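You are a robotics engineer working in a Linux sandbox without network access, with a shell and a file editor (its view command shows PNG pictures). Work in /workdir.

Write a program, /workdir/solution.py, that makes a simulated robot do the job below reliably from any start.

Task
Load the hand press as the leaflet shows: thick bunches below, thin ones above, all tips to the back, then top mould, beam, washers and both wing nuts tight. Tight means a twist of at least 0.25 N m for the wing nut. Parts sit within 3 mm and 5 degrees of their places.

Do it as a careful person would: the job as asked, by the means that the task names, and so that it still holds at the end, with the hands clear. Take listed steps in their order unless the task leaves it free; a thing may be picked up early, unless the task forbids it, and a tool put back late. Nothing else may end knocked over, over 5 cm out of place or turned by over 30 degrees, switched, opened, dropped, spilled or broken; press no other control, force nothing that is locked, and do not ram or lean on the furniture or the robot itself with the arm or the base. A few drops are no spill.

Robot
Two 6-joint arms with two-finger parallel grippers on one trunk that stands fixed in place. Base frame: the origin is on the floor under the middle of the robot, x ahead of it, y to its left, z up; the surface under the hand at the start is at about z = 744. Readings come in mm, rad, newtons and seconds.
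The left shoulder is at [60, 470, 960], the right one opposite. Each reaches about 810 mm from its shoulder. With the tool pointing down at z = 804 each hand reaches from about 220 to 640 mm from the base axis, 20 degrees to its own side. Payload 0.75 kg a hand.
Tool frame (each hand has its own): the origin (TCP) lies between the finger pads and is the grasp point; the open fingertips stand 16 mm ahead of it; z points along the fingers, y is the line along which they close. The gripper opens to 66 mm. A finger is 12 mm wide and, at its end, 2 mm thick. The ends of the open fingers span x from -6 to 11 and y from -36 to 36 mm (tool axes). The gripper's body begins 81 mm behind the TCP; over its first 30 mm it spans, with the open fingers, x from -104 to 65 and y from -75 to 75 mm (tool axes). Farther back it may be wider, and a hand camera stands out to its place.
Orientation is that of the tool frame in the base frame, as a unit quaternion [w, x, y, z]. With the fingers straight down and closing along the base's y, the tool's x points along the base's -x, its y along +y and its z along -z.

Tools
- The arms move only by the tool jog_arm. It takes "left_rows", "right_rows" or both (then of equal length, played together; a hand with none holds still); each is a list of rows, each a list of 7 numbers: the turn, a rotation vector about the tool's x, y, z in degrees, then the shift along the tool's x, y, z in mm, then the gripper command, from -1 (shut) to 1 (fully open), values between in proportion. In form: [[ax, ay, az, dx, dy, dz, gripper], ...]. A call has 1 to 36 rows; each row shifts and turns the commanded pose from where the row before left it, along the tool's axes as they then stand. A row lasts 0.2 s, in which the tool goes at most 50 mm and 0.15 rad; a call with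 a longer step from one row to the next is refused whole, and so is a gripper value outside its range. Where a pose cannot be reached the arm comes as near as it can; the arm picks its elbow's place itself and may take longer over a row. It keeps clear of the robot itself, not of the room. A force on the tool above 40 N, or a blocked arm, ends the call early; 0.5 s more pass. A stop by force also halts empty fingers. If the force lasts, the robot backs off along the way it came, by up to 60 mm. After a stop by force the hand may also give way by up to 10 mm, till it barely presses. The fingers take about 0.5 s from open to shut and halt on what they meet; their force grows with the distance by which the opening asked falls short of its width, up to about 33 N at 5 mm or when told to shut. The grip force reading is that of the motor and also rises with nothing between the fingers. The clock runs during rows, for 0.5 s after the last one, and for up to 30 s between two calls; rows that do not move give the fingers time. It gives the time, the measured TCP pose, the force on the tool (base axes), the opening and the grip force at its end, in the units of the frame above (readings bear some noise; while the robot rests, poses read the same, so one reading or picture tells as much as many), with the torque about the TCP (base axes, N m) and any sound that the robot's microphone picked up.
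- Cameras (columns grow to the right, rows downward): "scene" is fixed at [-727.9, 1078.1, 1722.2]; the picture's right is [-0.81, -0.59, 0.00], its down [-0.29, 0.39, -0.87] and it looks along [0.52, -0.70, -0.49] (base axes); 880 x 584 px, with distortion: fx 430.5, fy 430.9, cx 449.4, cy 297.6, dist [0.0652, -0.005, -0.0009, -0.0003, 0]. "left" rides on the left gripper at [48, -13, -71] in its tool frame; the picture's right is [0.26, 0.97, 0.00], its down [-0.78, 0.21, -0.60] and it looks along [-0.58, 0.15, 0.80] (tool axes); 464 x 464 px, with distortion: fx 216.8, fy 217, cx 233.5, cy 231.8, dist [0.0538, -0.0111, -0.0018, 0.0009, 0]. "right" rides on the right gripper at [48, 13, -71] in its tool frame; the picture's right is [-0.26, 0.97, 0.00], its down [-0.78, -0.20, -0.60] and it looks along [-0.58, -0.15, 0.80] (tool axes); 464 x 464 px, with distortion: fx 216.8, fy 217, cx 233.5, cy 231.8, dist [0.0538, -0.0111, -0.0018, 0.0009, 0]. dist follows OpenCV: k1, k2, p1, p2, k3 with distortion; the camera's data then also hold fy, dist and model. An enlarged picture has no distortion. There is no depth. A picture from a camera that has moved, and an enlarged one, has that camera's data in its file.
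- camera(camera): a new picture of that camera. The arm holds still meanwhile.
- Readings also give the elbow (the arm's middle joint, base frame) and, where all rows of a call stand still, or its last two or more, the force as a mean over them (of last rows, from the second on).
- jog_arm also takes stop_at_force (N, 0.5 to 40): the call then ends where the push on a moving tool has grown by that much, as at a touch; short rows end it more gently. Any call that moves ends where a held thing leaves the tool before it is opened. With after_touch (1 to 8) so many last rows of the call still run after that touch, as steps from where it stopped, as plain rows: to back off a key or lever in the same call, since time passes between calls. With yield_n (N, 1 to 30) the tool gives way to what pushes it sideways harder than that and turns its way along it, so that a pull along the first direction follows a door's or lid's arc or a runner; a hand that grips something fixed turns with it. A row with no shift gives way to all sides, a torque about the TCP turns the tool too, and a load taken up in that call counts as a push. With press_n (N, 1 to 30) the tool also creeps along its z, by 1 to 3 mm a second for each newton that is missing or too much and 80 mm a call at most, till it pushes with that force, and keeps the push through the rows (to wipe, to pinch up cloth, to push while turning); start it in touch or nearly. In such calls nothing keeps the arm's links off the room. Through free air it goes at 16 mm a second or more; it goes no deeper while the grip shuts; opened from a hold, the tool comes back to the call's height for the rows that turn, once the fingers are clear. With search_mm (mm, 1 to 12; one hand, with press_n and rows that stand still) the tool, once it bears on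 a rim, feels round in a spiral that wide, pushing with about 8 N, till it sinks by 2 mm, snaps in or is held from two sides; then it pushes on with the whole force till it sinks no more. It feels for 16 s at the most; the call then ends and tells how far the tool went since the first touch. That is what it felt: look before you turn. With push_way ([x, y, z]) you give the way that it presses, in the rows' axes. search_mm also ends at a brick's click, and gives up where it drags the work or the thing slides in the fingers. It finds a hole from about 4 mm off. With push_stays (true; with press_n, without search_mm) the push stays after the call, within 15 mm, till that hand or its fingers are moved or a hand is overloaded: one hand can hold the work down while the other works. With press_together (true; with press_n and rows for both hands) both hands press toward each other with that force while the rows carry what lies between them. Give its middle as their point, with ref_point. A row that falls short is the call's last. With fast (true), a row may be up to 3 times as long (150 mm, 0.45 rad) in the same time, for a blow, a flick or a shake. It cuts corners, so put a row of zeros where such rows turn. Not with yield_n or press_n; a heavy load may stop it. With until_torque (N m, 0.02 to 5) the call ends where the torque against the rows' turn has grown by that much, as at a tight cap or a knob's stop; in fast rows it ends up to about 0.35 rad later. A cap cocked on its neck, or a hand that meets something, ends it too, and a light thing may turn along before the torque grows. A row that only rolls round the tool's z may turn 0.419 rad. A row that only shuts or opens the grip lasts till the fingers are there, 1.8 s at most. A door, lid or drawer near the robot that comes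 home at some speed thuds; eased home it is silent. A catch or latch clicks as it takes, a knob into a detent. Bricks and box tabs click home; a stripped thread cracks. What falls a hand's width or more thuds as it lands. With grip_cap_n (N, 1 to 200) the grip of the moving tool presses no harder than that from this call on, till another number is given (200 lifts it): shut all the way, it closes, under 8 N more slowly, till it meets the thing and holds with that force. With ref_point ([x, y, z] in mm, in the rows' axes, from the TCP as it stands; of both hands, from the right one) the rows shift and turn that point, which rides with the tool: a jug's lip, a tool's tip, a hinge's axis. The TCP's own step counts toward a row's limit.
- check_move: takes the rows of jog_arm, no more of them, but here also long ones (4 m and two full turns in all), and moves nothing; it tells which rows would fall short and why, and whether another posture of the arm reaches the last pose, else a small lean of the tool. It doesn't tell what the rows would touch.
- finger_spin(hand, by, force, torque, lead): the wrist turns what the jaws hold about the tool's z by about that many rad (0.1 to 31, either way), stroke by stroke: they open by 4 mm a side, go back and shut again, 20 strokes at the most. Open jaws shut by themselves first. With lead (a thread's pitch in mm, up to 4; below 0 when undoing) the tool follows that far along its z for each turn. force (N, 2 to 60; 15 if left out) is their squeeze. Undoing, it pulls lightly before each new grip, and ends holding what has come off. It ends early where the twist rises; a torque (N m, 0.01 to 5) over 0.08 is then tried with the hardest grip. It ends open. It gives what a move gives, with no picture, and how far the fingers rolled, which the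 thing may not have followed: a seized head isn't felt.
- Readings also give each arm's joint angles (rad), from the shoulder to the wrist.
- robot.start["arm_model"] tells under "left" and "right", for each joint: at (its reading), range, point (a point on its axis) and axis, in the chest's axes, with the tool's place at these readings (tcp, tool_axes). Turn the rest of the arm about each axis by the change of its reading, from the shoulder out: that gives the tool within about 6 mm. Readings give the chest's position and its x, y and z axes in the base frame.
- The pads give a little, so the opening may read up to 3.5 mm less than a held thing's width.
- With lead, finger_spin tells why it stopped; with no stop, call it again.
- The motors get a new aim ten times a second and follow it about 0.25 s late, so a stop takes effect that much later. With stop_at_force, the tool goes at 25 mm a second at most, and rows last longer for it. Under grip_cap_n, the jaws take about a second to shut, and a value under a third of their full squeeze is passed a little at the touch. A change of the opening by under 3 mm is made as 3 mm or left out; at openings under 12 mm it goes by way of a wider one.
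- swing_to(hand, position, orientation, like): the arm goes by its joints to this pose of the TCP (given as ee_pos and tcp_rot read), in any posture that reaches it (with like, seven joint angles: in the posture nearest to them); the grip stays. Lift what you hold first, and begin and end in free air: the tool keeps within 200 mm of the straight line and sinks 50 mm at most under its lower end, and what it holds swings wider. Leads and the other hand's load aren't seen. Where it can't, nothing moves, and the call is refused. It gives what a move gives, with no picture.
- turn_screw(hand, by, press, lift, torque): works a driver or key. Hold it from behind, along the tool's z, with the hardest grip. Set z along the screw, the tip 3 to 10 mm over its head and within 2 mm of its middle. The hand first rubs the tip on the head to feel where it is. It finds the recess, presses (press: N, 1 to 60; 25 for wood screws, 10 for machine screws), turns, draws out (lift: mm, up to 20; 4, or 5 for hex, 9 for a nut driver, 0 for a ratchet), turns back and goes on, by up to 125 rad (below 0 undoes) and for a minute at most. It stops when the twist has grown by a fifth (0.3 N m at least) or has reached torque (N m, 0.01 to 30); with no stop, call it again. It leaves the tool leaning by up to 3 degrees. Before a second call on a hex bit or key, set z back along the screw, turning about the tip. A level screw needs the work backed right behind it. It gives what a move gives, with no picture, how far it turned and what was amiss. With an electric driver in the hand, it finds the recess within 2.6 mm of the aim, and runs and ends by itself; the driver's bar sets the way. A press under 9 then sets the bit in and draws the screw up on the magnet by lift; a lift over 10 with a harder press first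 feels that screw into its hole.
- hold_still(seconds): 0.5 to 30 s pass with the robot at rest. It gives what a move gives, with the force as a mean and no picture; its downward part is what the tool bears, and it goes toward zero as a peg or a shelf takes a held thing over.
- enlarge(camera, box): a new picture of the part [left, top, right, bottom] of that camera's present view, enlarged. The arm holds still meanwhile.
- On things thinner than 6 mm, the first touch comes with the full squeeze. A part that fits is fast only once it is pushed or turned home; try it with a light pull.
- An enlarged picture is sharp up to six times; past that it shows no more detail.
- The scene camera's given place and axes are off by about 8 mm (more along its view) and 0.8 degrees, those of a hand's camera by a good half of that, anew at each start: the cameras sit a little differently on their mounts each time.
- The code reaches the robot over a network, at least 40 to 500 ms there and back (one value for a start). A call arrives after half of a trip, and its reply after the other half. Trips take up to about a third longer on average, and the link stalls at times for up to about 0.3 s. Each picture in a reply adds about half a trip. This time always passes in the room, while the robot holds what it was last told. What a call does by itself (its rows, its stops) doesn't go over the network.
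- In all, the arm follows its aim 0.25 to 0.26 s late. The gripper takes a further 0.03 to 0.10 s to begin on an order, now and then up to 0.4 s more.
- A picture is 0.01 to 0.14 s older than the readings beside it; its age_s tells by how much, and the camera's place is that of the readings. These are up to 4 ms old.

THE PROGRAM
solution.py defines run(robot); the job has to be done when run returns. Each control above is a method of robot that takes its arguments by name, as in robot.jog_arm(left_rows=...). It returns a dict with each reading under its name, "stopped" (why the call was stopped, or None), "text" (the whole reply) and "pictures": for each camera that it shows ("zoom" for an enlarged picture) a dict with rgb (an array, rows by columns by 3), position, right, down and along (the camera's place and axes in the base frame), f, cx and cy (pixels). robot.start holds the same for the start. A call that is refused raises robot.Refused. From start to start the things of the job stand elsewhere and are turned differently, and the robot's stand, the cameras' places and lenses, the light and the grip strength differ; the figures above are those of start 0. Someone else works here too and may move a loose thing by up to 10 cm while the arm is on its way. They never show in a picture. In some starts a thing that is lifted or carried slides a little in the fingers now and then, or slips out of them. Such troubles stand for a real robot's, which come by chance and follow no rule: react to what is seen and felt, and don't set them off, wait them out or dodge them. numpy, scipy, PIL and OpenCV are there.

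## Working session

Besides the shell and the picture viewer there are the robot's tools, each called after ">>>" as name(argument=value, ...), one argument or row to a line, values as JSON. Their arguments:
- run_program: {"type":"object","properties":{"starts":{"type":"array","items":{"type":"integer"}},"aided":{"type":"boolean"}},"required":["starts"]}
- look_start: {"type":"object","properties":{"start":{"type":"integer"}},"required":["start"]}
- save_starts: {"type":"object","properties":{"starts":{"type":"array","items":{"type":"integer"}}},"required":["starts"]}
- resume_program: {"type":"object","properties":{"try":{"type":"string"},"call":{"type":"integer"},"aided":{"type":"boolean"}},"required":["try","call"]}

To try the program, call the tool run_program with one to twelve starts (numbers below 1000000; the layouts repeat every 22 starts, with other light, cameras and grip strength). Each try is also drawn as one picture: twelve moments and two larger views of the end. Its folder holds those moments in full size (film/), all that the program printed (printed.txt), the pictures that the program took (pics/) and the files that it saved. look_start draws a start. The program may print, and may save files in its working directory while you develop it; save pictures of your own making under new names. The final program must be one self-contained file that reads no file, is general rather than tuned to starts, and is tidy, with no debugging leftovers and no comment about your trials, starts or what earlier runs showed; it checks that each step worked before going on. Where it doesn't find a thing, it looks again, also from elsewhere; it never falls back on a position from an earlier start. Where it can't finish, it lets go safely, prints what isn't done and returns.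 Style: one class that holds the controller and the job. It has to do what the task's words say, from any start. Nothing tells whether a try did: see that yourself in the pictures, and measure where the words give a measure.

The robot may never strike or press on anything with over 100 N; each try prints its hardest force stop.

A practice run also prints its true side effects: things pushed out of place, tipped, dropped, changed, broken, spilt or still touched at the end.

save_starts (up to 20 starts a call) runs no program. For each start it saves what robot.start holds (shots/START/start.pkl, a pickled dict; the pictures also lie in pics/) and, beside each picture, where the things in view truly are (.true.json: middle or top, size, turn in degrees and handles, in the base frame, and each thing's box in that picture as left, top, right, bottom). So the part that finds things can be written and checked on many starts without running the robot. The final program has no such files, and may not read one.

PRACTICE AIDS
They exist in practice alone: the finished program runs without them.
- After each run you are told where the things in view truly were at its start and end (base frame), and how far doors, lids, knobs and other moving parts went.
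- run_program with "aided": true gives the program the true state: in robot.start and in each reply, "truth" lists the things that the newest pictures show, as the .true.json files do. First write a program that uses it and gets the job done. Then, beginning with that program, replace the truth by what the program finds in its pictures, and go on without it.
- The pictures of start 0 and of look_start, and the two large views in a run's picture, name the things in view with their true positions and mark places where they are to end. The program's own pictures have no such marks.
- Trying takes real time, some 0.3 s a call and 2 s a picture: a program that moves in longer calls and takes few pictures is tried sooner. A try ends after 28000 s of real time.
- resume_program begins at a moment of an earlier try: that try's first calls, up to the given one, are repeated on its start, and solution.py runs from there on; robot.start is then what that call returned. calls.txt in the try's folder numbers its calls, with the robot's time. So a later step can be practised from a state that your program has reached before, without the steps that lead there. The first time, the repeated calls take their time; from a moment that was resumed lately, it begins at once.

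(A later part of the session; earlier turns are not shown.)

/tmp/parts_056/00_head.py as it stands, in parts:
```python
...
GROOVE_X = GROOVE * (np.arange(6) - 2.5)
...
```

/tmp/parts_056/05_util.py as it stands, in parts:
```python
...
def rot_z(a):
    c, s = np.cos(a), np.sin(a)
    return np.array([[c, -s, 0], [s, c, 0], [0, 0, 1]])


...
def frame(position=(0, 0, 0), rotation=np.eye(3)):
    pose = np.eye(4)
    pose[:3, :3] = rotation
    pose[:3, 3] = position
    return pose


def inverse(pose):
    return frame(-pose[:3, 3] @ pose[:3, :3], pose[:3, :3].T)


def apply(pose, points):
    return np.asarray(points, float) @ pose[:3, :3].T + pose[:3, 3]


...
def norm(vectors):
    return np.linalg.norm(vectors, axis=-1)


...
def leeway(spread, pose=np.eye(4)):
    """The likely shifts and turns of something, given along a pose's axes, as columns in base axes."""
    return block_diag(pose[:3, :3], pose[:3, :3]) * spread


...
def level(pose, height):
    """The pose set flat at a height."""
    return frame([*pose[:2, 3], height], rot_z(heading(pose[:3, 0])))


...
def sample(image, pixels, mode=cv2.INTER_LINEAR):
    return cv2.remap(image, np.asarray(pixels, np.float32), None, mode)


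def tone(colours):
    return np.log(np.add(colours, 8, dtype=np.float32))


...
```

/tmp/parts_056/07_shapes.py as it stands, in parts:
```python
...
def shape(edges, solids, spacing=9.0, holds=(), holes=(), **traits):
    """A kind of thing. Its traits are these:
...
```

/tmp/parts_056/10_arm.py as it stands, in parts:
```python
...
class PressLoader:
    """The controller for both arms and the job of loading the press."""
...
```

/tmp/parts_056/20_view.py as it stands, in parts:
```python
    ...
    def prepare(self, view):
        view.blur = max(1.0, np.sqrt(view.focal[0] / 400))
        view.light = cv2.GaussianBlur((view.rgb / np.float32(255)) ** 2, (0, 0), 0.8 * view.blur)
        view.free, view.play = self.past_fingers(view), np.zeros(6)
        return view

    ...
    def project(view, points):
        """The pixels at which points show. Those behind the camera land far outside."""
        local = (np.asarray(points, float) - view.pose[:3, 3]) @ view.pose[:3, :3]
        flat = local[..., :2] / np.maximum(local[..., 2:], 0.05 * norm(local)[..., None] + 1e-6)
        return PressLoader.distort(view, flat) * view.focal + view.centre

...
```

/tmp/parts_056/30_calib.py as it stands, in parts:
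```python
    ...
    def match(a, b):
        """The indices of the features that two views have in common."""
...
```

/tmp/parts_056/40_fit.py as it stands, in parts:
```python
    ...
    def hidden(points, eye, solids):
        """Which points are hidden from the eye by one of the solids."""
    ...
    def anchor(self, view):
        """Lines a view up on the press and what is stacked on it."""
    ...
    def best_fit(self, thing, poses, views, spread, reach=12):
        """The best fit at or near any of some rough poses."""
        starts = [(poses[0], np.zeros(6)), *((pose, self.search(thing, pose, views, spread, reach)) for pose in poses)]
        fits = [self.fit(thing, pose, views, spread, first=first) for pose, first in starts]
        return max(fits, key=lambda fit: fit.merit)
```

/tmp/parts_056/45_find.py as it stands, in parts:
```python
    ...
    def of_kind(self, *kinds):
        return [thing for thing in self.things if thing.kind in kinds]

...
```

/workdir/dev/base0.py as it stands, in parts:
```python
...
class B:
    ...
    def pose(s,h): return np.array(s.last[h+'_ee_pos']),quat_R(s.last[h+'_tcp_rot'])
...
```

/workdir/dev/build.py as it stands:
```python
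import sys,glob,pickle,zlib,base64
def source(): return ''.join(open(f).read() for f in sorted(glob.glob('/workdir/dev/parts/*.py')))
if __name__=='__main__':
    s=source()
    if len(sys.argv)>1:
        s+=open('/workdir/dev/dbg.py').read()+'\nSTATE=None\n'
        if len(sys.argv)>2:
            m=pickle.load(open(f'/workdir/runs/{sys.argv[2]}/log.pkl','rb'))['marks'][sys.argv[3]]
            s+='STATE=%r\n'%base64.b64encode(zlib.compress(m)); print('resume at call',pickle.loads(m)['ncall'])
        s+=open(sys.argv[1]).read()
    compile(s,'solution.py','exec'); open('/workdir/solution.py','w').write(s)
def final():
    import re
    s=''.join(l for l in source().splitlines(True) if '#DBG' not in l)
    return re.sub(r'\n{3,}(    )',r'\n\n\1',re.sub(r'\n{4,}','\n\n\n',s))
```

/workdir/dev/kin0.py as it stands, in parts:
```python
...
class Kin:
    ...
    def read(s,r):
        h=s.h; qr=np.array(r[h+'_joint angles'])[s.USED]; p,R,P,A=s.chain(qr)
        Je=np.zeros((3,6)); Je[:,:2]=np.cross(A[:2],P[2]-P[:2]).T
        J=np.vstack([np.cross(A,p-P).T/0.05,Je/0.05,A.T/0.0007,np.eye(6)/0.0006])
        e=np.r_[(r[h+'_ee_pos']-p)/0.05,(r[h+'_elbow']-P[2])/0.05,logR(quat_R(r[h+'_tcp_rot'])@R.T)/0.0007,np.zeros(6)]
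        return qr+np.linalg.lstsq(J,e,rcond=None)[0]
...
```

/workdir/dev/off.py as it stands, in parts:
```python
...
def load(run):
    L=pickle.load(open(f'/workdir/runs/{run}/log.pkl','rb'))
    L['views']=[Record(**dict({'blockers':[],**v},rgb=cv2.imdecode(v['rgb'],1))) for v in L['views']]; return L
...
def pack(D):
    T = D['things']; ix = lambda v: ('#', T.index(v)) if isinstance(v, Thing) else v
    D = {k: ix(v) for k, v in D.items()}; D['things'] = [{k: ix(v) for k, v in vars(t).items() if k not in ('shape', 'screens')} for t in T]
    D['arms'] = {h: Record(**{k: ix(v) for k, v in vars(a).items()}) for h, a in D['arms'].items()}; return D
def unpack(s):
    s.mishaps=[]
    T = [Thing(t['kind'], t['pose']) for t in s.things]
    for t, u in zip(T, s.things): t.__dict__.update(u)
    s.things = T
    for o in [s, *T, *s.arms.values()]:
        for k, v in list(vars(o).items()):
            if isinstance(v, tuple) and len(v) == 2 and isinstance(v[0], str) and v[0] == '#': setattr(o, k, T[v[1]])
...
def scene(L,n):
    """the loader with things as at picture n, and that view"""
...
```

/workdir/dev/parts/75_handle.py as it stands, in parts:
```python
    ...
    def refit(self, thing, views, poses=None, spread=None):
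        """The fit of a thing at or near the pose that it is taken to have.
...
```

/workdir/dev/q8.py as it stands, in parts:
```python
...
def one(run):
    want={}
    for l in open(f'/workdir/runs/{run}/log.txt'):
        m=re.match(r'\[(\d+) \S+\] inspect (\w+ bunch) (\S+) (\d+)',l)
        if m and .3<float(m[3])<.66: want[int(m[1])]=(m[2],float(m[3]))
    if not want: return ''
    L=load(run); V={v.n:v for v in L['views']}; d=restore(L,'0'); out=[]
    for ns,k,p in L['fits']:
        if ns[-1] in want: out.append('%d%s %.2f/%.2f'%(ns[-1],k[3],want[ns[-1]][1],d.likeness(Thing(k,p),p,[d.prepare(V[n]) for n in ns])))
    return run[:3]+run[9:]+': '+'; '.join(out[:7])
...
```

View /tmp/a.png

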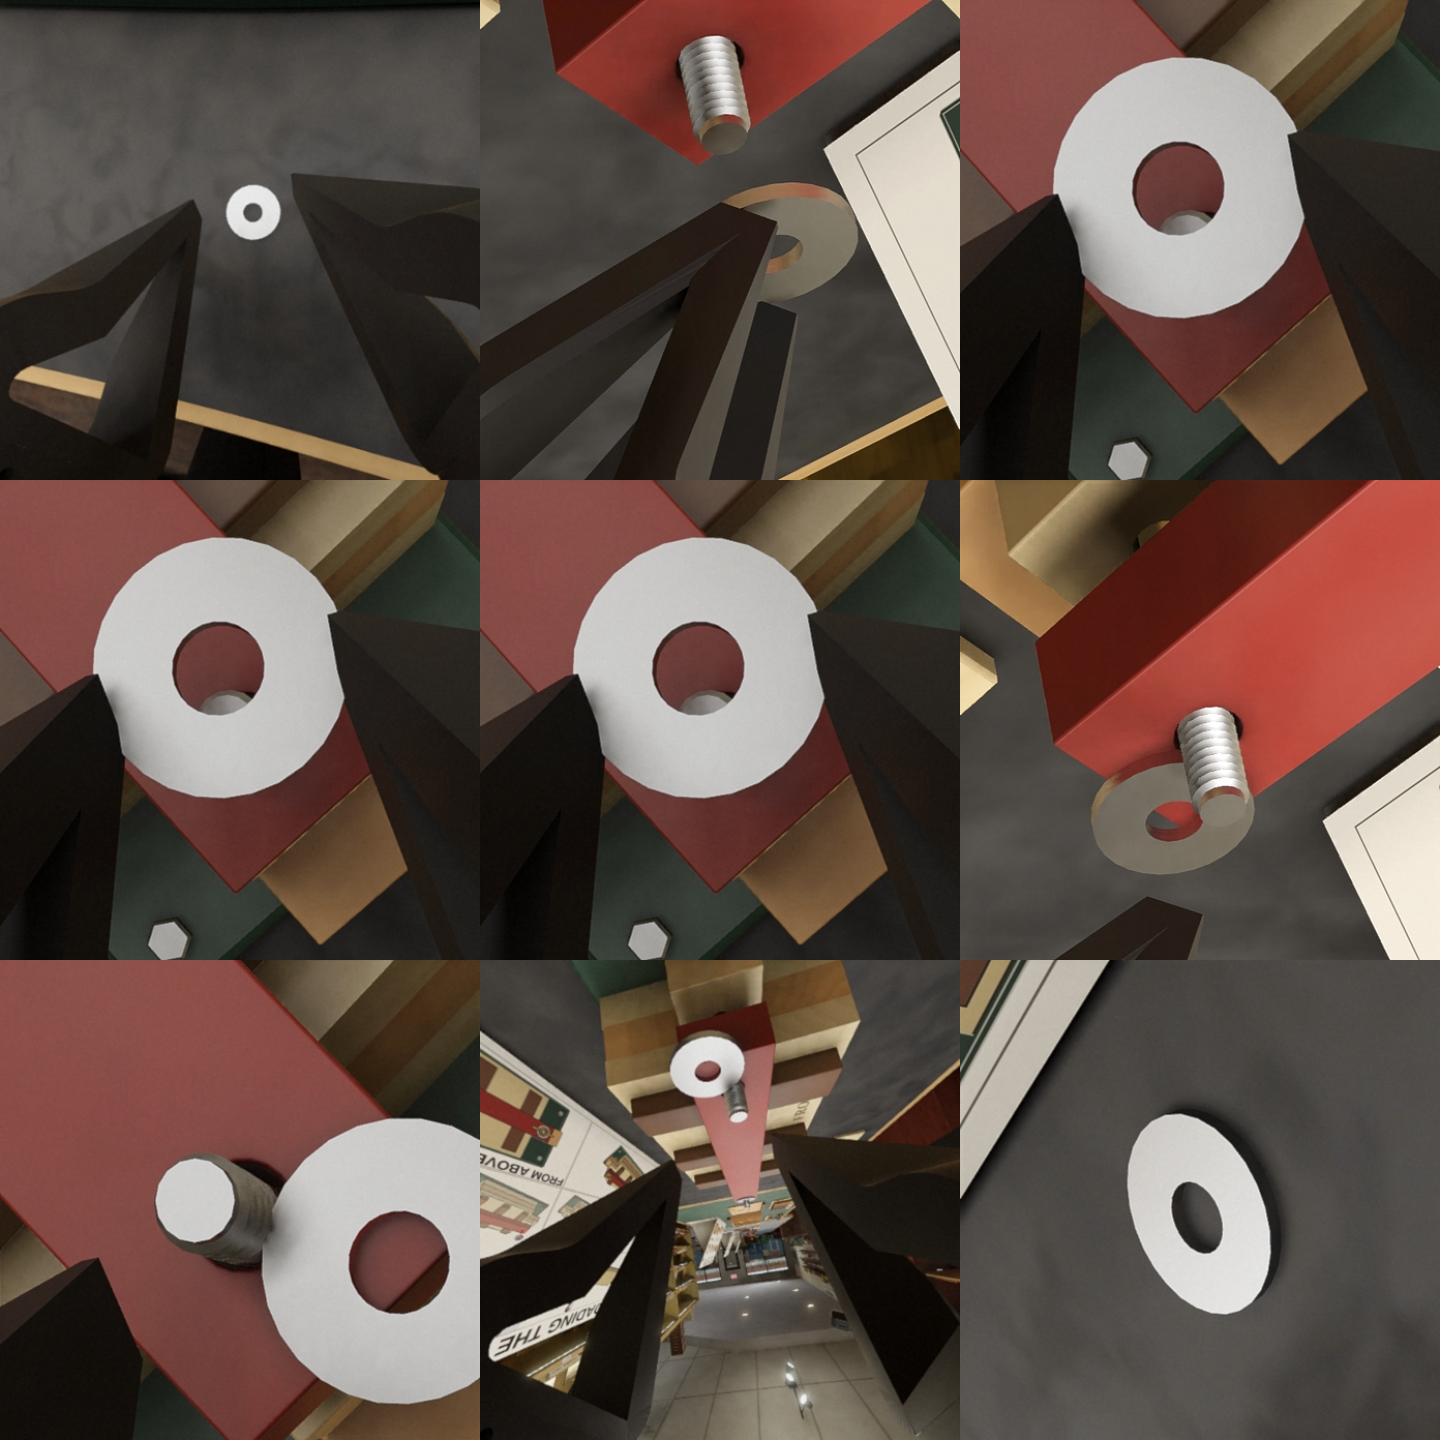

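```bash
cd /workdir/dev; for r in ../runs/0{46,49,51,52,56,61}_start*; do r=$(basename $r); ./lg $r | awk -v r=$r '/MARK 15/{f=1} /MARK 17/{f=0} f&&/lower/{printf "%s:%s ", $3+0, $6} f&&/shaken/{printf "S "} f&&/SEAT/{printf "(%s) | ", $4} END{print r}'; done | cut -c1-150; cat off.py | head -60
```

```text
127:126.9 121:121.2 (0.95) | 127:126.9 121:120.8 (0.97) | 046_start20
127:126.5 121:118.6 (0.94) | 127:128.5 121:123 (0.99) | 046_start21
127:128.1 121:121.5 (0.96) | 127:129.8 124:129.4 127:128.6 121:123.9 (0.97) | 046_start23
127:127.5 121:121.6 (0.99) | 127:129.2 121:121.8 (0.98) | 046_start24
127:126.6 121:119.8 (0.94) | 127:131.4 124:131.4 127:129.6 124:129.4 127:125.9 121:121 (1.0) | 046_start27
127:127.5 121:120.5 (0.98) | 127:127.4 121:121.3 (0.93) | 046_start29
127:127.5 121:119.2 (0.97) | 127:130.1 124:123.4 121:119 (0.98) | 046_start31
127:127.6 121:123.2 (1.0) | 127:130 124:128.9 127:130.9 124:130 127:129.7 124:129.5 127:125.2 121:120.3 (0.95) | 046_start34
127:125.7 121:120.8 (0.9) | 127:126.7 121:121.1 (0.98) | 046_start35
127:125.6 121:120.2 (0.98) | 127:130.2 124:130.1 127:126.9 121:121 (1.0) | 046_start36
127:129.1 121:121.3 (0.96) | 127:130.2 124:130.4 127:124.9 121:121.4 (1.0) | 046_start37
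127:126.5 121:120.8 (0.98) | 127:128.2 121:122.3 (0.97) | 046_start41
127:131.3 124:130.4 127:124.3 121:120.1 (1.0) | 127:125.7 121:121.6 (1.0) | 049_start22
127:127.5 121:121.1 (1.0) | 127:125.5 121:119.4 (0.97) | 049_start25
127:127.4 121:122.5 (0.98) | 127:130 124:129.9 127:130.3 124:130.3 127:127.9 121:123.1 (0.98) | 049_start26
127:126.4 121:120 (0.98) | 127:130.2 124:129.9 127:132.3 124:132.3 127:127 121:121.9 (0.96) | 049_start28
127:130.8 124:126.6 121:123.5 (1.0) | 127:126.8 121:122.1 (0.97) | 049_start30
127:130.6 124:130.4 127:129.6 124:125.1 121:122.7 (0.94) | 127:128.6 121:124.2 (1.0) | 049_start32
127:129 121:123.7 (0.98) | 127:128.2 121:122.8 (0.97) | 049_start33
127:127.8 121:121.8 (0.97) | 127:127.3 121:120.7 (0.95) | 049_start38
127:127.7 121:121.4 (0.97) | 127:129.3 121:129.9 S (0.97) | 049_start39
127:125.4 121:120.9 (0.98) | 127:128.5 121:122.2 (0.98) | 049_start40
127:127.2 121:120.3 (0.95) | 127:125.4 121:120.4 (0.93) | 049_start42
049_start57
127:129.2 121:123.3 (0.93) | 127:128.7 121:121.3 (0.96) | 051_start43
051_start44
127:127 121:121.9 (0.93) | 127:128.5 121:125.6 S (0.94) | 051_start45
127:124.1 121:120 (0.99) | 127:125.2 121:121.5 (0.95) | 051_start46
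127:126.9 121:121.4 (0.98) | 127:128.9 121:123.1 (0.99) | 051_start47
127:127.2 121:121.1 (0.96) | 127:123.3 121:120.5 (1.0) | 051_start49
127:125.5 121:120 (0.97) | 127:130.4 124:130.3 127:127.6 121:122.1 (0.96) | 051_start51
127:127.6 121:120.9 (0.95) | 127:126.7 121:121.2 (1.0) | 051_start53
127:126.4 121:120.7 (1.0) | 127:125.3 121:120.9 (0.98) | 051_start56
127:128.6 121:122.9 (0.98) | 127:129.1 121:121.3 (1.0) | 051_start58
127:128 121:121.2 (0.96) | 127:128.2 121:121.9 (0.97) | 051_start59
127:127.9 121:122.1 (0.99) | 127:127.1 121:122.2 (0.97) | 051_start63
127:130.5 124:128.3 127:127 121:122.2 (0.97) | 127:127.3 121:123.6 (0.98) | 052_start48
127:127.1 121:121 (0.96) | 127:126.8 121:121.8 (1.0) | 052_start50
127:126.4 121:120.6 (0.98) | 127:125.9 121:120.8 (0.99) | 052_start52
052_start54
127:128.9 121:122.2 (0.97) | 127:129.6 124:129.4 127:130.6 124:125.3 121:123.7 (1.0) | 052_start55
127:128.1 121:121.5 (0.97) | 127:125.5 121:124 (0.97) | 052_start60
127:127 121:121.4 (0.97) | 127:128.1 121:121.5 (1.0) | 052_start61
127:126.4 121:121.1 (1.0) | 127:125.6 121:120.9 (0.97) | 052_start62
127:127.7 121:121.9 (0.89) | 127:127.3 121:121.6 (0.96) | 052_start64
127:129.9 124:124.9 121:124.1 (0.94) | 127:130.3 124:126.3 121:123 (0.95) | 052_start65
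127:126.6 121:121.5 (0.98) | 127:126.6 121:121.5 (0.97) | 052_start66
127:127.1 121:122.6 (0.92) | 127:127.1 121:121.1 (0.96) | 052_start67
127:128.7 121:122.6 (1.0) | 127:128.3 121:122.7 (0.98) | 056_start68
127:127.9 121:121.4 (0.98) | 127:129.6 124:129.4 127:128.2 121:122.2 (1.0) | 056_start69
127:126.2 121:120.5 (0.98) | 127:130.6 124:125.9 121:123.4 (0.97) | 056_start70
127:126.8 121:121.7 (0.95) | 127:127.7 121:120.3 (1.0) | 056_start71
127:127.7 121:121.3 (1.0) | 127:125.8 121:120.9 (1.0) | 056_start72
127:126.6 121:122.6 (0.98) | 127:129.9 124:126 121:124 (0.96) | 056_start73
127:127.1 121:122.8 (0.97) | 127:127.2 121:120.7 (0.98) | 056_start74
127:127.2 121:121.3 (0.98) | 127:125.7 121:122.9 (1.0) | 056_start75
127:128.8 121:121.8 (0.96) | 127:129.1 121:123.3 (0.94) | 056_start76
127:128.1 121:120.5 (0.97) | 127:131.8 124:128.5 127:129.2 121:123.4 (0.95) | 056_start77
127:127.2 121:121.2 (0.98) | 127:131.7 124:131.8 127:131.7 124:131.1 127:130.1 124:130 127:128.4 121:122.2 (0.9) | 056_start78
127:127 121:120.5 (0.97) | 127:129 121:128.9 S (0.98) | 056_start79
127:125.4 121:120.7 (0.98) | 127:127.1 121:122.4 (0.98) | 061_start80
127:128.8 121:122.7 (0.93) | 127:127.7 121:122.4 (1.0) | 061_start81
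127:128.2 121:121.9 (0.92) | 127:127.2 121:121.7 (1.0) | 061_start82
061_start83
127:127.6 121:121.6 (1.0) | 127:126.3 121:120.4 (0.97) | 061_start84
127:128.8 121:121.4 (0.97) | 127:127.3 121:121.1 (0.9) | 061_start85
127:128 121:122.8 (0.92) | 127:125 121:122.4 (0.97) | 061_start86
127:127.5 121:122 (0.97) | 127:125.9 121:119.5 (0.98) | 061_start87
127:128.8 121:121.7 (1.0) | 127:128.2 121:122.5 (0.97) | 061_start88
127:125.7 121:121.1 (0.98) | 127:129.4 121:129.3 S (0.24) | 061_start89
127:126.4 121:121.4 (0.97) | 127:129.6 124:126 121:123.2 (0.97) | 061_start90
127:131.6 124:131.6 127:127.7 121:121.2 (1.0) | 127:126.8 121:121.5 (0.99) | 061_start91
"""offline helpers: from off import *"""
import os; os.environ['OPENBLAS_NUM_THREADS']='1'
import build, sys, glob, json, types
open('/tmp/sol_%d.py'%os.getpid(),'w').write(build.source()); exec(compile(build.source(),'/tmp/sol_%d.py'%os.getpid(),'exec'))
import pickle, time
from plot import *
np.set_printoptions(precision=2,suppress=True,linewidth=200)
def load(run):
    L=pickle.load(open(f'/workdir/runs/{run}/log.pkl','rb'))
    L['views']=[Record(**dict({'blockers':[],**v},rgb=cv2.imdecode(v['rgb'],1))) for v in L['views']]; return L
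def fresh(start): return PressLoader(Record(start=start))
def restore(L,name):
    d=PressLoader.__new__(PressLoader); d.__dict__.update(pickle.loads(L['marks'][name])); unpack(d); return d
S12=[0,1,2,3,4,5,6,8,11,12,14,17]
S20=list(range(20))
def survey(s): return load(('006' if s in S12 else '017')+f'_start{s}')
def cal(s):
    L=survey(s); d=fresh(L['start']); V,D=pickle.load(open(f'/tmp/cal{s}.pkl','rb')); d.__dict__.update(D); unpack(d)
    for h in HANDS: d.arms[h].limits=fresh(L['start']).arms[h].limits
    for t in d.of_kind(*SMALL): t.pose=d.grounded(t.shape,t.pose)
    return d,[d.prepare(v) for v in V],L

def overlay(d,v,items,scale=1.0):
    im=cv2.resize(v.rgb[...,::-1],None,fx=scale,fy=scale,interpolation=cv2.INTER_CUBIC if scale>1 else cv2.INTER_AREA)
    for th,pose in items:
        _,U,N=d.shown_edges(v,th,pose)
        for u in U: cv2.circle(im,tuple(np.round(((u+.5)*scale-.5)*8).astype(int)),6,(255,255,0),-1,cv2.LINE_AA,3)
    return im
def mm(g): return (g * np.repeat([1, 1000], 3)).round(1)
PressLoader.say=lambda s,*a:None
def show(T): return np.r_[T[:3,3],np.degrees(heading(T[:3,0])),T[:2,2]*1000]

def pack(D):
    T = D['things']; ix = lambda v: ('#', T.index(v)) if isinstance(v, Thing) else v
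    D = {k: ix(v) for k, v in D.items()}; D['things'] = [{k: ix(v) for k, v in vars(t).items() if k not in ('shape', 'screens')} for t in T]
    D['arms'] = {h: Record(**{k: ix(v) for k, v in vars(a).items()}) for h, a in D['arms'].items()}; return D
def unpack(s):
    s.mishaps=[]
    T = [Thing(t['kind'], t['pose']) for t in s.things]
    for t, u in zip(T, s.things): t.__dict__.update(u)
    s.things = T
    for o in [s, *T, *s.arms.values()]:
        for k, v in list(vars(o).items()):
            if isinstance(v, tuple) and len(v) == 2 and isinstance(v[0], str) and v[0] == '#': setattr(o, k, T[v[1]])
def truth(d,L):
    """true things, shifted into our frame by the big parts"""
    T=L['start']['truth']; names={'middle mould':'middle mould','top mould':'top mould','beam':'press beam'}
    A=np.array([[t for t in T if t['name']==names[th.kind]][0]['centre'][:2] for th in d.things if th.kind in names]); B=np.array([th.pose[:2,3] for th in d.things if th.kind in names])
    return [dict(t,centre=np.array(t['centre'])+np.r_[(B-A).mean(0),0]) for t in T]
def scene(L,n):
    """the loader with things as at picture n, and that view"""
    d=restore(L,list(L['marks'])[0]); v=[v for v in L['views'] if v.n==n][0]; v=Record(**vars(v)); d.prepare(v)
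    for t,(k,p) in zip(d.things,v.things):
        t.pose=p; t.done=k=='press' or (k in LAYERS and d.on_rods(t.shape,p) and abs(p[2,3]-d.table-[z for kk,_,z in STEPS if kk==k][0])<.01)
    e=[e for e in L['log'] if e['n']==n][0]; d.reading=e['r']
    for h in HANDS: d.arms[h].q=e['q'][h]
    return d,v
```

```bash
cd /workdir/dev; grep -n "tint\|alike\|matt" parts/*.py | cut -c1-170; grep -n "def alike" -A8 parts/*.py; grep -n "def bunch" -A28 parts/07_shapes.py; nproc; cat py
```

```text
parts/05_util.py:131:def alike(tones, shape):
parts/05_util.py:134:    return np.exp(-np.sum(odds ** 2, -1) / (10 if shape.matt else 25))
parts/07_shapes.py:160:    colour, tint, spot: a small thing's colour, the mix of red, green and blue that brings it out,
parts/07_shapes.py:162:    matt: whether only its outline shows
parts/07_shapes.py:166:                 drop=0, tilts=(0,), matt=False)
parts/07_shapes.py:175:def bunch(radius, colour, tint):
parts/07_shapes.py:186:                 colour=colour, tint=tint, spot=(radius, 63), matt=True, rests=frame(radius * Z) @ turns(Z, (0, 180)),
parts/07_shapes.py:249:        colour=(222, 216, 212), tint=(-3, -3, 7), spot=(15, 15), matt=True,
parts/07_shapes.py:261:        tilts=(0, 0.45, 1.93), colour=(122, 96, 52), tint=(-4, 9, -5), spot=(10, 27),
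parts/10_arm.py:15:        self.screens, self.matt, self.done = [], self.shape.matt, False
parts/40_fit.py:31:        shown = (face ^ wall) | (face & wall & (width > 3.5 * view.blur) & (not thing.matt))
parts/40_fit.py:50:        if thing.matt:
parts/40_fit.py:51:            tint = np.log(profile + 0.001) @ thing.shape.tint / 2
parts/40_fit.py:52:            inner, outer, own = tint[:, :-9], tint[:, 9:], np.percentile(tint[:, steps < 0], 80)
parts/45_find.py:102:        """The level poses at which a top view best shows a blot of a small thing's size and tint."""
parts/45_find.py:104:        reach, tint = int((half + 10) / step), tone(colours) @ np.float32(shape.tint)
parts/45_find.py:112:            contrasts = [cv2.filter2D(tint, -1, inner / inner.sum() - ring / ring.sum()) for inner, ring in parts]
parts/45_find.py:133:        return alike(tone(np.vstack([*colours, MAT])).mean(0), thing.shape)
parts/45_find.py:147:                 * cv2.dilate(alike(tone(colours), shape), np.ones((9, 9))))
parts/75_handle.py:127:        thing.matt = thing.kind in BUNCHES
parts/05_util.py:131:def alike(tones, shape):
parts/05_util.py-132-    """How near, from 0 to 1, tones are to a shape's colour. Hue counts more than warmth or brightness."""
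parts/05_util.py-133-    odds = (tones - tone(shape.colour)) @ np.array([[-16, 32, -16], [6, 0, -6], [0, 4, 0]]).T
parts/05_util.py-134-    return np.exp(-np.sum(odds ** 2, -1) / (10 if shape.matt else 25))
parts/05_util.py-135-
parts/05_util.py-136-
parts/05_util.py-137-def pointing(bearing, lean, roll):
parts/05_util.py-138-    """The tool pointing down, leaned out towards a bearing, and rolled about itself."""
parts/05_util.py-139-    return rot_z(bearing) @ rot_y(-lean) @ DOWN @ rot_z(roll)
175:def bunch(radius, colour, tint):
176-    """A bunch about its middle, with its tip towards +y."""
177-    heights, laid = np.r_[-60:38:6, 40:64:2.5], rot_x(-np.pi / 2)
178-    profile = np.array([(-65, 1), (34, 1), (42, 0.92), (50, 0.75), (58, 0.5), (65, 0.2)]) * (1, radius)
179-    edges = np.vstack([flanks(0, heights, np.interp(heights, *zip(*profile))),
180-                       circle(0, -radius, -65, -100, 24), circle(0, 0.2 * radius, 65, 10, 8)])
181-    holds = [hold for y in (0, -17, 17, -34, 34, 43, -50)
182-             for hold in pinches((90, -90), -4.5, (-1, 1), 2 * radius, 2 * radius + 8, (0, y), abs(y / 17) ** 3)]
183-    holds += pinches((90, -90), -1.5, (-1, 1), 2 * radius, 2 * radius + 8, cost=60, sink=2)
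184-    return shape([edges @ block_diag(*[laid.T] * 3, 1)], placed([lathe(0, profile)], frame(rotation=laid)), 5, holds,
185-                 twins=turns(Y, range(0, 360, 10)), loose=(4, 4, 3, 0.07, 0.07, 0.06), weight=0.2, squeeze=5, drop=10,
186-                 colour=colour, tint=tint, spot=(radius, 63), matt=True, rests=frame(radius * Z) @ turns(Z, (0, 180)),
187-                 lies_on=("rack", "board", "press", "middle mould"))
188-
189-
190-MAT, PALE, ORANGE = (75, 73, 71), (230, 218, 180), (220, 175, 125)
191-BROWN, RED, GREEN, WHITE = (130, 88, 68), (175, 60, 58), (58, 90, 72), (215, 212, 208)
192-WING = [(9, 2), (16, 4.2), (25, 14.5), (24.8, 20), (21.5, 24), (15.5, 23.3), (8, 12)]
193-ON_EDGE = turns(X, (27.8, -27.8)) @ frame(-10 * Z)
194-ON_SIDE = frame((0, 10, 19), rot_x(np.pi / 2))
195-LYING = frame((0, 12, 10.5), rot_x(1.93))
196-
197-# A nut on its rod is gripped across its body or, to turn it a little farther, by its nearer wing.
198-NUT_GRIPS = pinches([0], 2, (10, 20), 19, OPEN, most=70, step=2)
199-WING_GRIPS = [Record(pose=frame((-13.5 * np.sign(lean), 0, 13), pointing(0, lean, 0)) @ frame((-4.5, 0, -16)),
200-                     cost=lean ** 2) for lean in np.radians(np.r_[-70:-29:2, 30:71:2])]
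201-
202-SHAPES = {
203-    "leaflet": shape(
2
#!/bin/bash
cd /workdir/dev; PYTHONPATH=/workdir/dev:$PYTHONPATH python3 "$@"
```

```bash
cd /workdir/dev; grep -n "bunch(" parts/07_shapes.py; grep -n "def tone" -A4 parts/05_util.py;  grep -n "def sample" -A6 parts/05_util.py; cat > s1.py <<'E'
from off import *
import re
out=[]
runs=sorted(os.path.basename(r) for k in sys.argv[2:] for r in glob.glob(f'/workdir/runs/{k}_start*'))
for run in runs:
    try: L=load(run)
    except Exception as e: print(run,e); continue
    lines=open(f'/workdir/runs/{run}/log.txt').read().split('\n')
    for i,l in enumerate(lines):
        m=re.match(r'\[\s*(\d+).*SEAT (thi\w+ bunch)',l)
        if not m: continue
        n=int(m[1]); ok='TROUBLE' not in lines[i+1]
        d,v2=scene(L,n); _,v1=scene(L,n-1)
        k=sum(1 for x in lines[:i] if 'MARK' in x)-1   # number done
        x=GROOVE_X[k if k<6 else k-7]; goal=d.press.pose@frame((x,0,35.5 if k<6 else 61.5))
        th=min(d.of_kind(m[2]),key=lambda t:norm(t.pose[:3,3]-goal[:3,3]))
        for v in (v1,v2):
            del v.light; v.rgb=cv2.imencode('.jpg',v.rgb,[1,97])[1]; del v.free
        out.append(dict(run=run,n=n,ok=ok,line=l,D=pack({k:v for k,v in vars(d).items() if k!='reading'}),views=[v1,v2],i=d.things.index(th),off=norm(th.pose[:3,3]-goal[:3,3])))
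pickle.dump(out,open(sys.argv[1],'wb')); print(len(out),sum(not o['ok'] for o in out),max(o['off'] for o in out))
E
(./py s1.py /tmp/seatA.pkl 046 049 051 > /tmp/o1 2>&1 &) ; ./py s1.py /tmp/seatB.pkl 052 056 061; sleep 20; cat /tmp/o1; ls -la /tmp/seat?.pkl
```

```text
175:def bunch(radius, colour, tint):
265:    "thick bunch": bunch(10.0, (102, 75, 55), (5, -5, 0)),
266:    "thin bunch": bunch(8.0, (173, 133, 77), (0, 3.5, -3.5)),
127:def tone(colours):
128-    return np.log(np.add(colours, 8, dtype=np.float32))
129-
130-
131-def alike(tones, shape):
123:def sample(image, pixels, mode=cv2.INTER_LINEAR):
124-    return cv2.remap(image, np.asarray(pixels, np.float32), None, mode)
125-
126-
127-def tone(colours):
128-    return np.log(np.add(colours, 8, dtype=np.float32))
129-
465 33 0.0
451 28 0.0
-rw-r--r-- 1 agent agent 174610755 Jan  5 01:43 /tmp/seatA.pkl
-rw-r--r-- 1 agent agent 182710172 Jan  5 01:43 /tmp/seatB.pkl
```

```bash
cd /workdir/dev; cat > s2.py <<'E'
from off import *
def cases(sel=lambda o:True):
    for f in 'AB':
        for o in pickle.load(open(f'/tmp/seat{f}.pkl','rb')):
            if not sel(o): continue
            d=PressLoader.__new__(PressLoader); d.__dict__.update(o['D']); unpack(d)
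            V=[d.prepare(Record(**{**vars(v),'rgb':cv2.imdecode(v.rgb,1)})) for v in o['views']]
            yield o,d,d.things[o['i']],V
if __name__=='__main__':
    R=[]
    for o,d,th,V in cases():
        r=dict(run=o['run'],n=o['n'],ok=o['ok'],kind=th.kind,line=o['line'],v=[])
        for v in V:
            d.anchor(v)
            ys=np.arange(-55,51,5.0)
            P=apply(level(th.pose,th.pose[2,3]),np.array([[(x,y,0) for y in ys] for x in (-17.5,-3,0,3,17.5)]))
            px=d.project(v,P); free=sample(v.free,px,cv2.INTER_NEAREST)>0
            free&=~d.hidden(P.reshape(-1,3),v.pose[:3,3],v.blockers).reshape(free.shape)
            r['v'].append((tone(sample(cv2.blur(v.rgb,(5,5)),px)),free,apply(inverse(level(th.pose,th.pose[2,3])),v.pose[:3,3])))
        R.append(r)
    pickle.dump(R,open('/tmp/seatR.pkl','wb'))
E
time ./py s2.py; cat > s3.py <<'E'
import pickle,numpy as np
np.set_printoptions(precision=2,suppress=True,linewidth=220)
R=pickle.load(open('/tmp/seatR.pkl','rb'))
rows=[]
for r in R:
    if r['kind']!='thin bunch': continue
    s=[]
    for T,F,eye in sorted(r['v'],key=lambda v:abs(v[2][0])):
        y=(T[1:4]@np.array([-1,2,-1])).mean(0)[F[1:4].all(0)]
        s.append((len(y),*(np.percentile(y,[10,50,90]) if len(y)>2 else [np.nan]*3)))
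    rows.append((r,np.array(s)))
A=np.array([s for r,s in rows]); ok=np.array([r['ok'] for r,s in rows])
for k in range(2): print(np.nanpercentile(A[ok,k],[0,1,5,50,95,100],axis=0).T)
for k in range(2):
  print('view',k)
  for r,s in sorted(rows,key=lambda x:np.nan_to_num(x[1][k,1],nan=9))[:30]: print(r['run'],r['n'],r['ok'],s.ravel())
E
./py s3.py
```

```text
[[ 6.    9.   11.   22.   22.   22.  ]
 [ 0.03  0.17  0.2   0.25  0.29  0.35]
 [ 0.17  0.2   0.23  0.27  0.3   0.36]
 [ 0.19  0.22  0.24  0.28  0.32  0.37]]
[[ 9.   10.   14.   22.   22.   22.  ]
 [ 0.06  0.1   0.17  0.24  0.29  0.37]
 [ 0.12  0.19  0.21  0.26  0.31  0.38]
 [ 0.2   0.21  0.23  0.27  0.33  0.39]]
view 0
049_start30 412 True [22.    0.03  0.3   0.34 22.    0.33  0.36  0.37]
061_start83 488 True [22.    0.12  0.17  0.26 17.    0.1   0.12  0.26]
046_start21 252 True [11.    0.15  0.21  0.21 12.    0.13  0.23  0.23]
051_start45 563 True [12.    0.17  0.24  0.25 18.    0.09  0.24  0.25]
061_start82 332 True [13.    0.17  0.22  0.23 22.    0.21  0.22  0.23]
046_start21 333 True [22.    0.17  0.2   0.22 22.    0.17  0.2   0.21]
046_start21 363 True [22.    0.18  0.2   0.22 22.    0.18  0.21  0.22]
051_start49 584 True [11.    0.18  0.19  0.19 21.    0.19  0.22  0.23]
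051_start45 591 True [22.    0.18  0.23  0.25 22.    0.2   0.24  0.26]
046_start27 511 True [22.    0.18  0.22  0.24 22.    0.19  0.22  0.23]
046_start21 280 True [22.    0.19  0.2   0.22 22.    0.16  0.2   0.22]
061_start82 358 True [22.    0.19  0.22  0.23 22.    0.14  0.2   0.23]
046_start27 378 True [22.    0.19  0.23  0.25 22.    0.17  0.21  0.22]
051_start56 478 True [22.    0.2   0.24  0.26 22.    0.18  0.25  0.27]
046_start27 468 True [22.    0.2   0.23  0.24 22.    0.16  0.22  0.24]
061_start82 449 True [22.    0.2   0.22  0.24 22.    0.11  0.2   0.23]
051_start43 703 True [22.    0.2   0.26  0.27 22.    0.24  0.29  0.32]
061_start90 580 True [11.    0.2   0.23  0.25 20.    0.21  0.23  0.24]
051_start43 760 True [22.    0.2   0.24  0.26 22.    0.24  0.29  0.32]
051_start45 464 True [22.    0.2   0.25  0.26 22.    0.19  0.23  0.25]
046_start21 391 True [22.    0.2   0.21  0.22 22.    0.19  0.2   0.22]
049_start42 327 True [17.    0.2   0.21  0.23 22.    0.24  0.25  0.26]
046_start37 562 True [22.    0.2   0.22  0.23 22.    0.24  0.25  0.26]
061_start82 307 True [21.    0.2   0.23  0.24 18.    0.22  0.23  0.24]
046_start27 538 False [11.    0.2   0.22  0.23 21.    0.21  0.23  0.24]
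046_start27 593 True [22.    0.2   0.22  0.24 17.    0.06  0.21  0.23]
052_start65 256 True [12.    0.2   0.24  0.26  9.    0.27  0.27  0.28]
061_start85 324 True [22.    0.21  0.22  0.23 17.    0.23  0.24  0.26]
052_start52 483 True [16.    0.21  0.24  0.26 22.    0.25  0.26  0.27]
051_start63 536 True [12.    0.21  0.24  0.25 19.    0.2   0.24  0.25]
view 1
046_start27 564 False [22.    0.22  0.24  0.25 13.   -0.    0.21  0.23]
046_start27 593 True [22.    0.2   0.22  0.24 17.    0.06  0.21  0.23]
049_start32 653 True [22.    0.25  0.27  0.28 22.    0.07  0.27  0.28]
049_start32 624 False [22.    0.24  0.26  0.27 22.    0.07  0.26  0.28]
056_start79 553 True [22.    0.25  0.27  0.28 22.    0.08  0.26  0.27]
061_start85 432 True [22.    0.23  0.24  0.25 21.    0.09  0.15  0.23]
051_start45 563 True [12.    0.17  0.24  0.25 18.    0.09  0.24  0.25]
061_start83 488 True [22.    0.12  0.17  0.26 17.    0.1   0.12  0.26]
051_start58 549 True [10.    0.25  0.26  0.27 22.    0.1   0.27  0.29]
061_start82 449 True [22.    0.2   0.22  0.24 22.    0.11  0.2   0.23]
061_start88 695 True [22.    0.24  0.26  0.27 22.    0.12  0.28  0.29]
046_start21 252 True [11.    0.15  0.21  0.21 12.    0.13  0.23  0.23]
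051_start63 562 True [14.    0.22  0.25  0.26 14.    0.13  0.24  0.26]
051_start49 383 True [15.    0.22  0.23  0.24 16.    0.14  0.19  0.2 ]
061_start82 358 True [22.    0.19  0.22  0.23 22.    0.14  0.2   0.23]
061_start82 422 True [21.    0.22  0.23  0.24 22.    0.14  0.19  0.22]
051_start49 529 False [22.    0.21  0.22  0.24 22.    0.15  0.18  0.18]
051_start49 482 True [22.    0.21  0.23  0.24 22.    0.15  0.19  0.21]
046_start21 280 True [22.    0.19  0.2   0.22 22.    0.16  0.2   0.22]
051_start56 523 True [22.    0.21  0.25  0.27 22.    0.16  0.24  0.26]
046_start27 468 True [22.    0.2   0.23  0.24 22.    0.16  0.22  0.24]
049_start57 630 True [22.    0.28  0.28  0.3  22.    0.16  0.3   0.31]
051_start49 556 True [22.    0.23  0.24  0.25 22.    0.16  0.19  0.2 ]
046_start27 351 True [20.    0.23  0.24  0.25 21.    0.16  0.2   0.22]
046_start27 378 True [22.    0.19  0.23  0.25 22.    0.17  0.21  0.22]
046_start21 333 True [22.    0.17  0.2   0.22 22.    0.17  0.2   0.21]
049_start28 532 True [22.    0.22  0.25  0.27 14.    0.17  0.26  0.27]
049_start42 465 True [22.    0.22  0.25  0.26 22.    0.17  0.21  0.23]
051_start49 427 True [22.    0.21  0.23  0.24 22.    0.17  0.19  0.21]
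046_start27 421 True [22.    0.22  0.23  0.25 22.    0.18  0.21  0.23]
real	0m34.350s
user	0m33.983s
sys	0m0.284s
```

```bash
cd /workdir/dev; cat > s4.py <<'E'
from s2 import *
part=int(sys.argv[1])
R=[]
for k,(o,d,th,V) in enumerate(cases(lambda o:(o['n']%2==part) if part<2 else (o['run'],o['n'])==('061_start83',488))):
    meant=th.pose; flat=level(meant,meant[2,3]); sp=leeway(th.shape.loose,meant)
    f0=d.refit(th,V,spread=sp)
    G=[flat@frame((x,0,7),rot_z(a)) for x in (-10,10) for a in (-.14,.14)]
    f1=d.best_fit(th,G,V,sp)
    def desc(f): return np.r_[f.share,f.met,f.merit,apply(inverse(flat)@f.pose,[(0,-60,0),(0,60,0)]).ravel()-[0,-60,0,0,60,0]]
    R.append((o['run'],o['n'],o['ok'],th.kind,desc(f0),desc(f1)))
    if part==2: print(R[-1])
pickle.dump(R,open(f'/tmp/s4_{part}.pkl','wb'))
E
./py s4.py 2
```

```text
('061_start83', 488, True, 'thin bunch', array([  0.75,  40.  , -10.  ,  -0.9 ,  -1.91,   2.48,  -0.74,  -1.95,  -0.72]), array([  0.61,  64.  , -18.  ,  -0.43,   0.53,  10.28, -28.07,  -2.7 ,   9.19]))
```

```bash
cd /workdir/dev; (./py s4.py 0 &) ; time ./py s4.py 1; sleep 45; cat > s5.py <<'E'
import pickle,numpy as np
np.set_printoptions(precision=1,suppress=True,linewidth=220)
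R=sum((pickle.load(open(f'/tmp/s4_{k}.pkl','rb')) for k in (0,1)),[])
far=lambda r: np.abs(r[5][3:]-r[4][3:]).max()>5
A=[r for r in R if r[2] and far(r)]
print(len(R),len(A))
for r in sorted(A,key=lambda r:-r[5][1]/r[4][1])[:14]: print(r[0],r[1],r[3][:5],r[4][0].round(2),r[4][1:3],r[5][0].round(2),r[5][1:])
print('rejected')
for r in sorted([r for r in R if not r[2] and far(r)],key=lambda r:-r[5][1]/max(r[4][1],1))[:14]: print(r[0],r[1],r[3][:5],r[4][0].round(2),r[4][1:],r[5][0].round(2),r[5][1:])
for kind in ('thick bunch','thin bunch'):
  print(kind,np.sort([r[4][0] for r in R if r[2] and r[3]==kind])[:30]*100)
E
./py s5.py
```

```text
916 42
051_start53 530 thin  1.08 [19. 17.] 0.89 [57.  43.   0.6 -0.2  3.6  0.6 -0.2  2.6]
056_start74 124 thick 0.75 [21.  7.] 0.98 [59.  57.   0.6 -0.5  3.5  0.6 -0.5  2.8]
052_start55 538 thin  0.9 [23.  9.] 0.84 [54.  34.  -1.3 -1.   2.6 -1.2 -1.   2.1]
052_start48 475 thin  1.09 [50. 46.] 0.89 [91.  69.  -0.9 -0.   4.8 -0.9 -0.   3.3]
052_start54 192 thick 0.88 [28. 20.] 0.92 [49.  41.   0.8 -0.7  3.   0.8 -0.7  2.5]
051_start53 276 thick 0.87 [39. 27.] 0.86 [68.  46.  -0.3  0.9  4.1 -0.1  0.8  1.4]
061_start82 383 thin  1.02 [34. 26.] 0.88 [57.  41.   0.1 -0.8  4.   0.2 -0.9  2. ]
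061_start87 199 thick 0.94 [33. 29.] 0.63 [ 54.  -10.    0.1   5.4   5.9  -0.3   5.2  -1.7]
046_start24 213 thick 0.74 [52. 16.] 0.75 [85.  27.   0.   2.3  4.8  0.6  2.1 -0.4]
056_start72 302 thick 0.92 [34. 28.] 0.93 [55.  47.  -1.1  0.1  3.2 -1.3  0.1  3.3]
061_start83 488 thin  0.75 [ 40. -10.] 0.61 [ 64.  -18.   -0.4   0.5  10.3 -28.1  -2.7   9.2]
051_start45 272 thick 0.94 [32. 28.] 0.92 [49.  41.  -1.4  0.5  4.3 -1.   0.5  3.8]
052_start54 77 thick 0.69 [43.  5.] 0.78 [63.  27.   0.5  5.   6.   0.4  4.8 -1.2]
051_start53 305 thick 0.7 [52.  8.] 0.73 [76.  20.  -0.4  3.2  5.  -0.5  3.1 -0.7]
rejected
052_start60 292 thin  1.04 [29.  23.   0.9 -1.4 -1.2  0.3 -1.4  0.4] 0.85 [78.  50.  -0.1  0.1  4.  -0.5  0.1  2.7]
049_start57 198 thick 0.68 [48.   2.   1.  -0.1 -5.  -0.5 -0.5  4.8] 0.78 [75.  33.  -0.  -1.2  4.1  0.  -1.2  4.4]
061_start80 543 thin  0.79 [44.  -2.  -0.5  2.1  3.9  0.8  1.8 -4.1] 0.75 [67.  23.  -0.7  1.2  5.4 -0.6  1.2  1.8]
049_start22 77 thick 0.52 [ 46.  -40.    0.2   5.5   4.9  -0.1   5.5   2.1] 0.78 [69.  31.   0.7  0.4  2.1  0.9  0.3  5.7]
046_start31 374 thin  0.87 [39.  11.   1.8 -0.5 -6.5  0.7 -0.9  3.1] 0.8 [56.  28.  -1.7 -0.1  2.7 -1.7 -0.1  5.9]
051_start63 343 thin  0.77 [52.  -6.   0.7  3.   2.7  0.   3.  -0.5] 0.65 [55.  -5.   0.6  5.1 11.3  0.6  4.6 -0.4]
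052_start54 317 thin  0.88 [64.  22.  -0.2  4.1  4.9 -0.4  4.  -1.1] 0.71 [67.  13.  -0.6 -4.7  0.7 -0.6 -4.7  2.4]
052_start55 380 thin  0.75 [ 50.  -12.   -0.2   3.8   3.7  -0.6   3.7  -1. ] 0.63 [40.  -6.   0.1  6.7  9.7 -0.1  6.1 -2.3]
thick bunch [44.9 56.5 60.  62.  62.9 65.2 65.2 65.5 65.6 66.2 66.7 66.7 67.  68.1 69.  69.  69.4 69.6 69.6 70.3 70.8 70.9 71.  71.9 72.7 73.  73.1 73.8 74.3 74.4]
thin bunch [71.8 72.6 74.5 76.3 76.4 77.3 78.5 79.  79.3 80.1 80.3 81.6 81.8 83.2 83.5 83.6 84.1 84.3 84.9 85.1 85.6 85.9 86.4 86.7 86.9 86.9 87.3 87.5 87.7 88. ]
real	1m24.828s
user	1m23.603s
sys	0m0.195s
```

```bash
cd /workdir/dev; cat > s5.py <<'E'
import pickle,numpy as np
np.set_printoptions(precision=1,suppress=True,linewidth=220)
R=sum((pickle.load(open(f'/tmp/s4_{k}.pkl','rb')) for k in (0,1)),[])
far=lambda r: np.abs(r[5][[3,6]]).max()>5
A=[r for r in R if far(r)]
print(len(R),len(A))
for r in sorted(A,key=lambda r:-r[5][1]/r[4][1])[:20]: print(r[0],r[1],r[2],r[3][:5],r[4][0].round(2),r[4][1:3],r[5][0].round(2),r[5][1:])
for r in sorted([r for r in R if r[2]],key=lambda r:r[4][0])[:6]: print(r[0],r[1],r[2],r[3][:5],r[4][0].round(2),r[4][1:],r[5][0].round(2),r[5][1:])
E
./py s5.py
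```

```text
916 2
061_start83 488 True thin  0.75 [ 40. -10.] 0.61 [ 64.  -18.   -0.4   0.5  10.3 -28.1  -2.7   9.2]
052_start50 324 True thick 0.9 [35. 27.] 0.82 [18.  10.  -6.6  0.5 12.5 -0.  -0.4 -0. ]
051_start46 76 True thick 0.45 [ 40.  -58.    0.    5.5   6.7   0.2   5.4   1.9] 0.63 [53.  -9.   0.9 -6.1 -1.   1.1 -6.2  4.6]
056_start72 80 True thick 0.56 [ 48.  -26.    0.1   4.9   4.2   0.2   4.7  -1.1] 0.75 [62.  20.  -0.2  0.8  2.9 -0.2  0.8  0.6]
061_start85 246 True thick 0.6 [27.  -9.  -0.8 -0.   2.   0.9 -0.1 -0.3] 0.88 [49.  35.  -0.3 -0.3  3.1 -0.2 -0.3  1.2]
049_start38 237 True thick 0.62 [ 62.  -14.    0.5  -0.4  -0.4   0.5  -0.4  -0. ] 0.61 [ 65.  -19.   -0.5   0.6   0.7  -1.4   0.6   0.6]
056_start75 76 True thick 0.63 [39.  -7.  -0.1 -1.2 -0.6 -0.  -1.2  1.2] 0.74 [66.  20.  -0.3 -0.8  1.9 -0.3 -0.8  1.4]
056_start77 185 True thick 0.65 [58.  -4.   0.4 -0.4  1.   0.3 -0.4  1.3] 0.7 [62.  10.   0.1 -0.5  1.1  0.7 -0.5  2. ]
```

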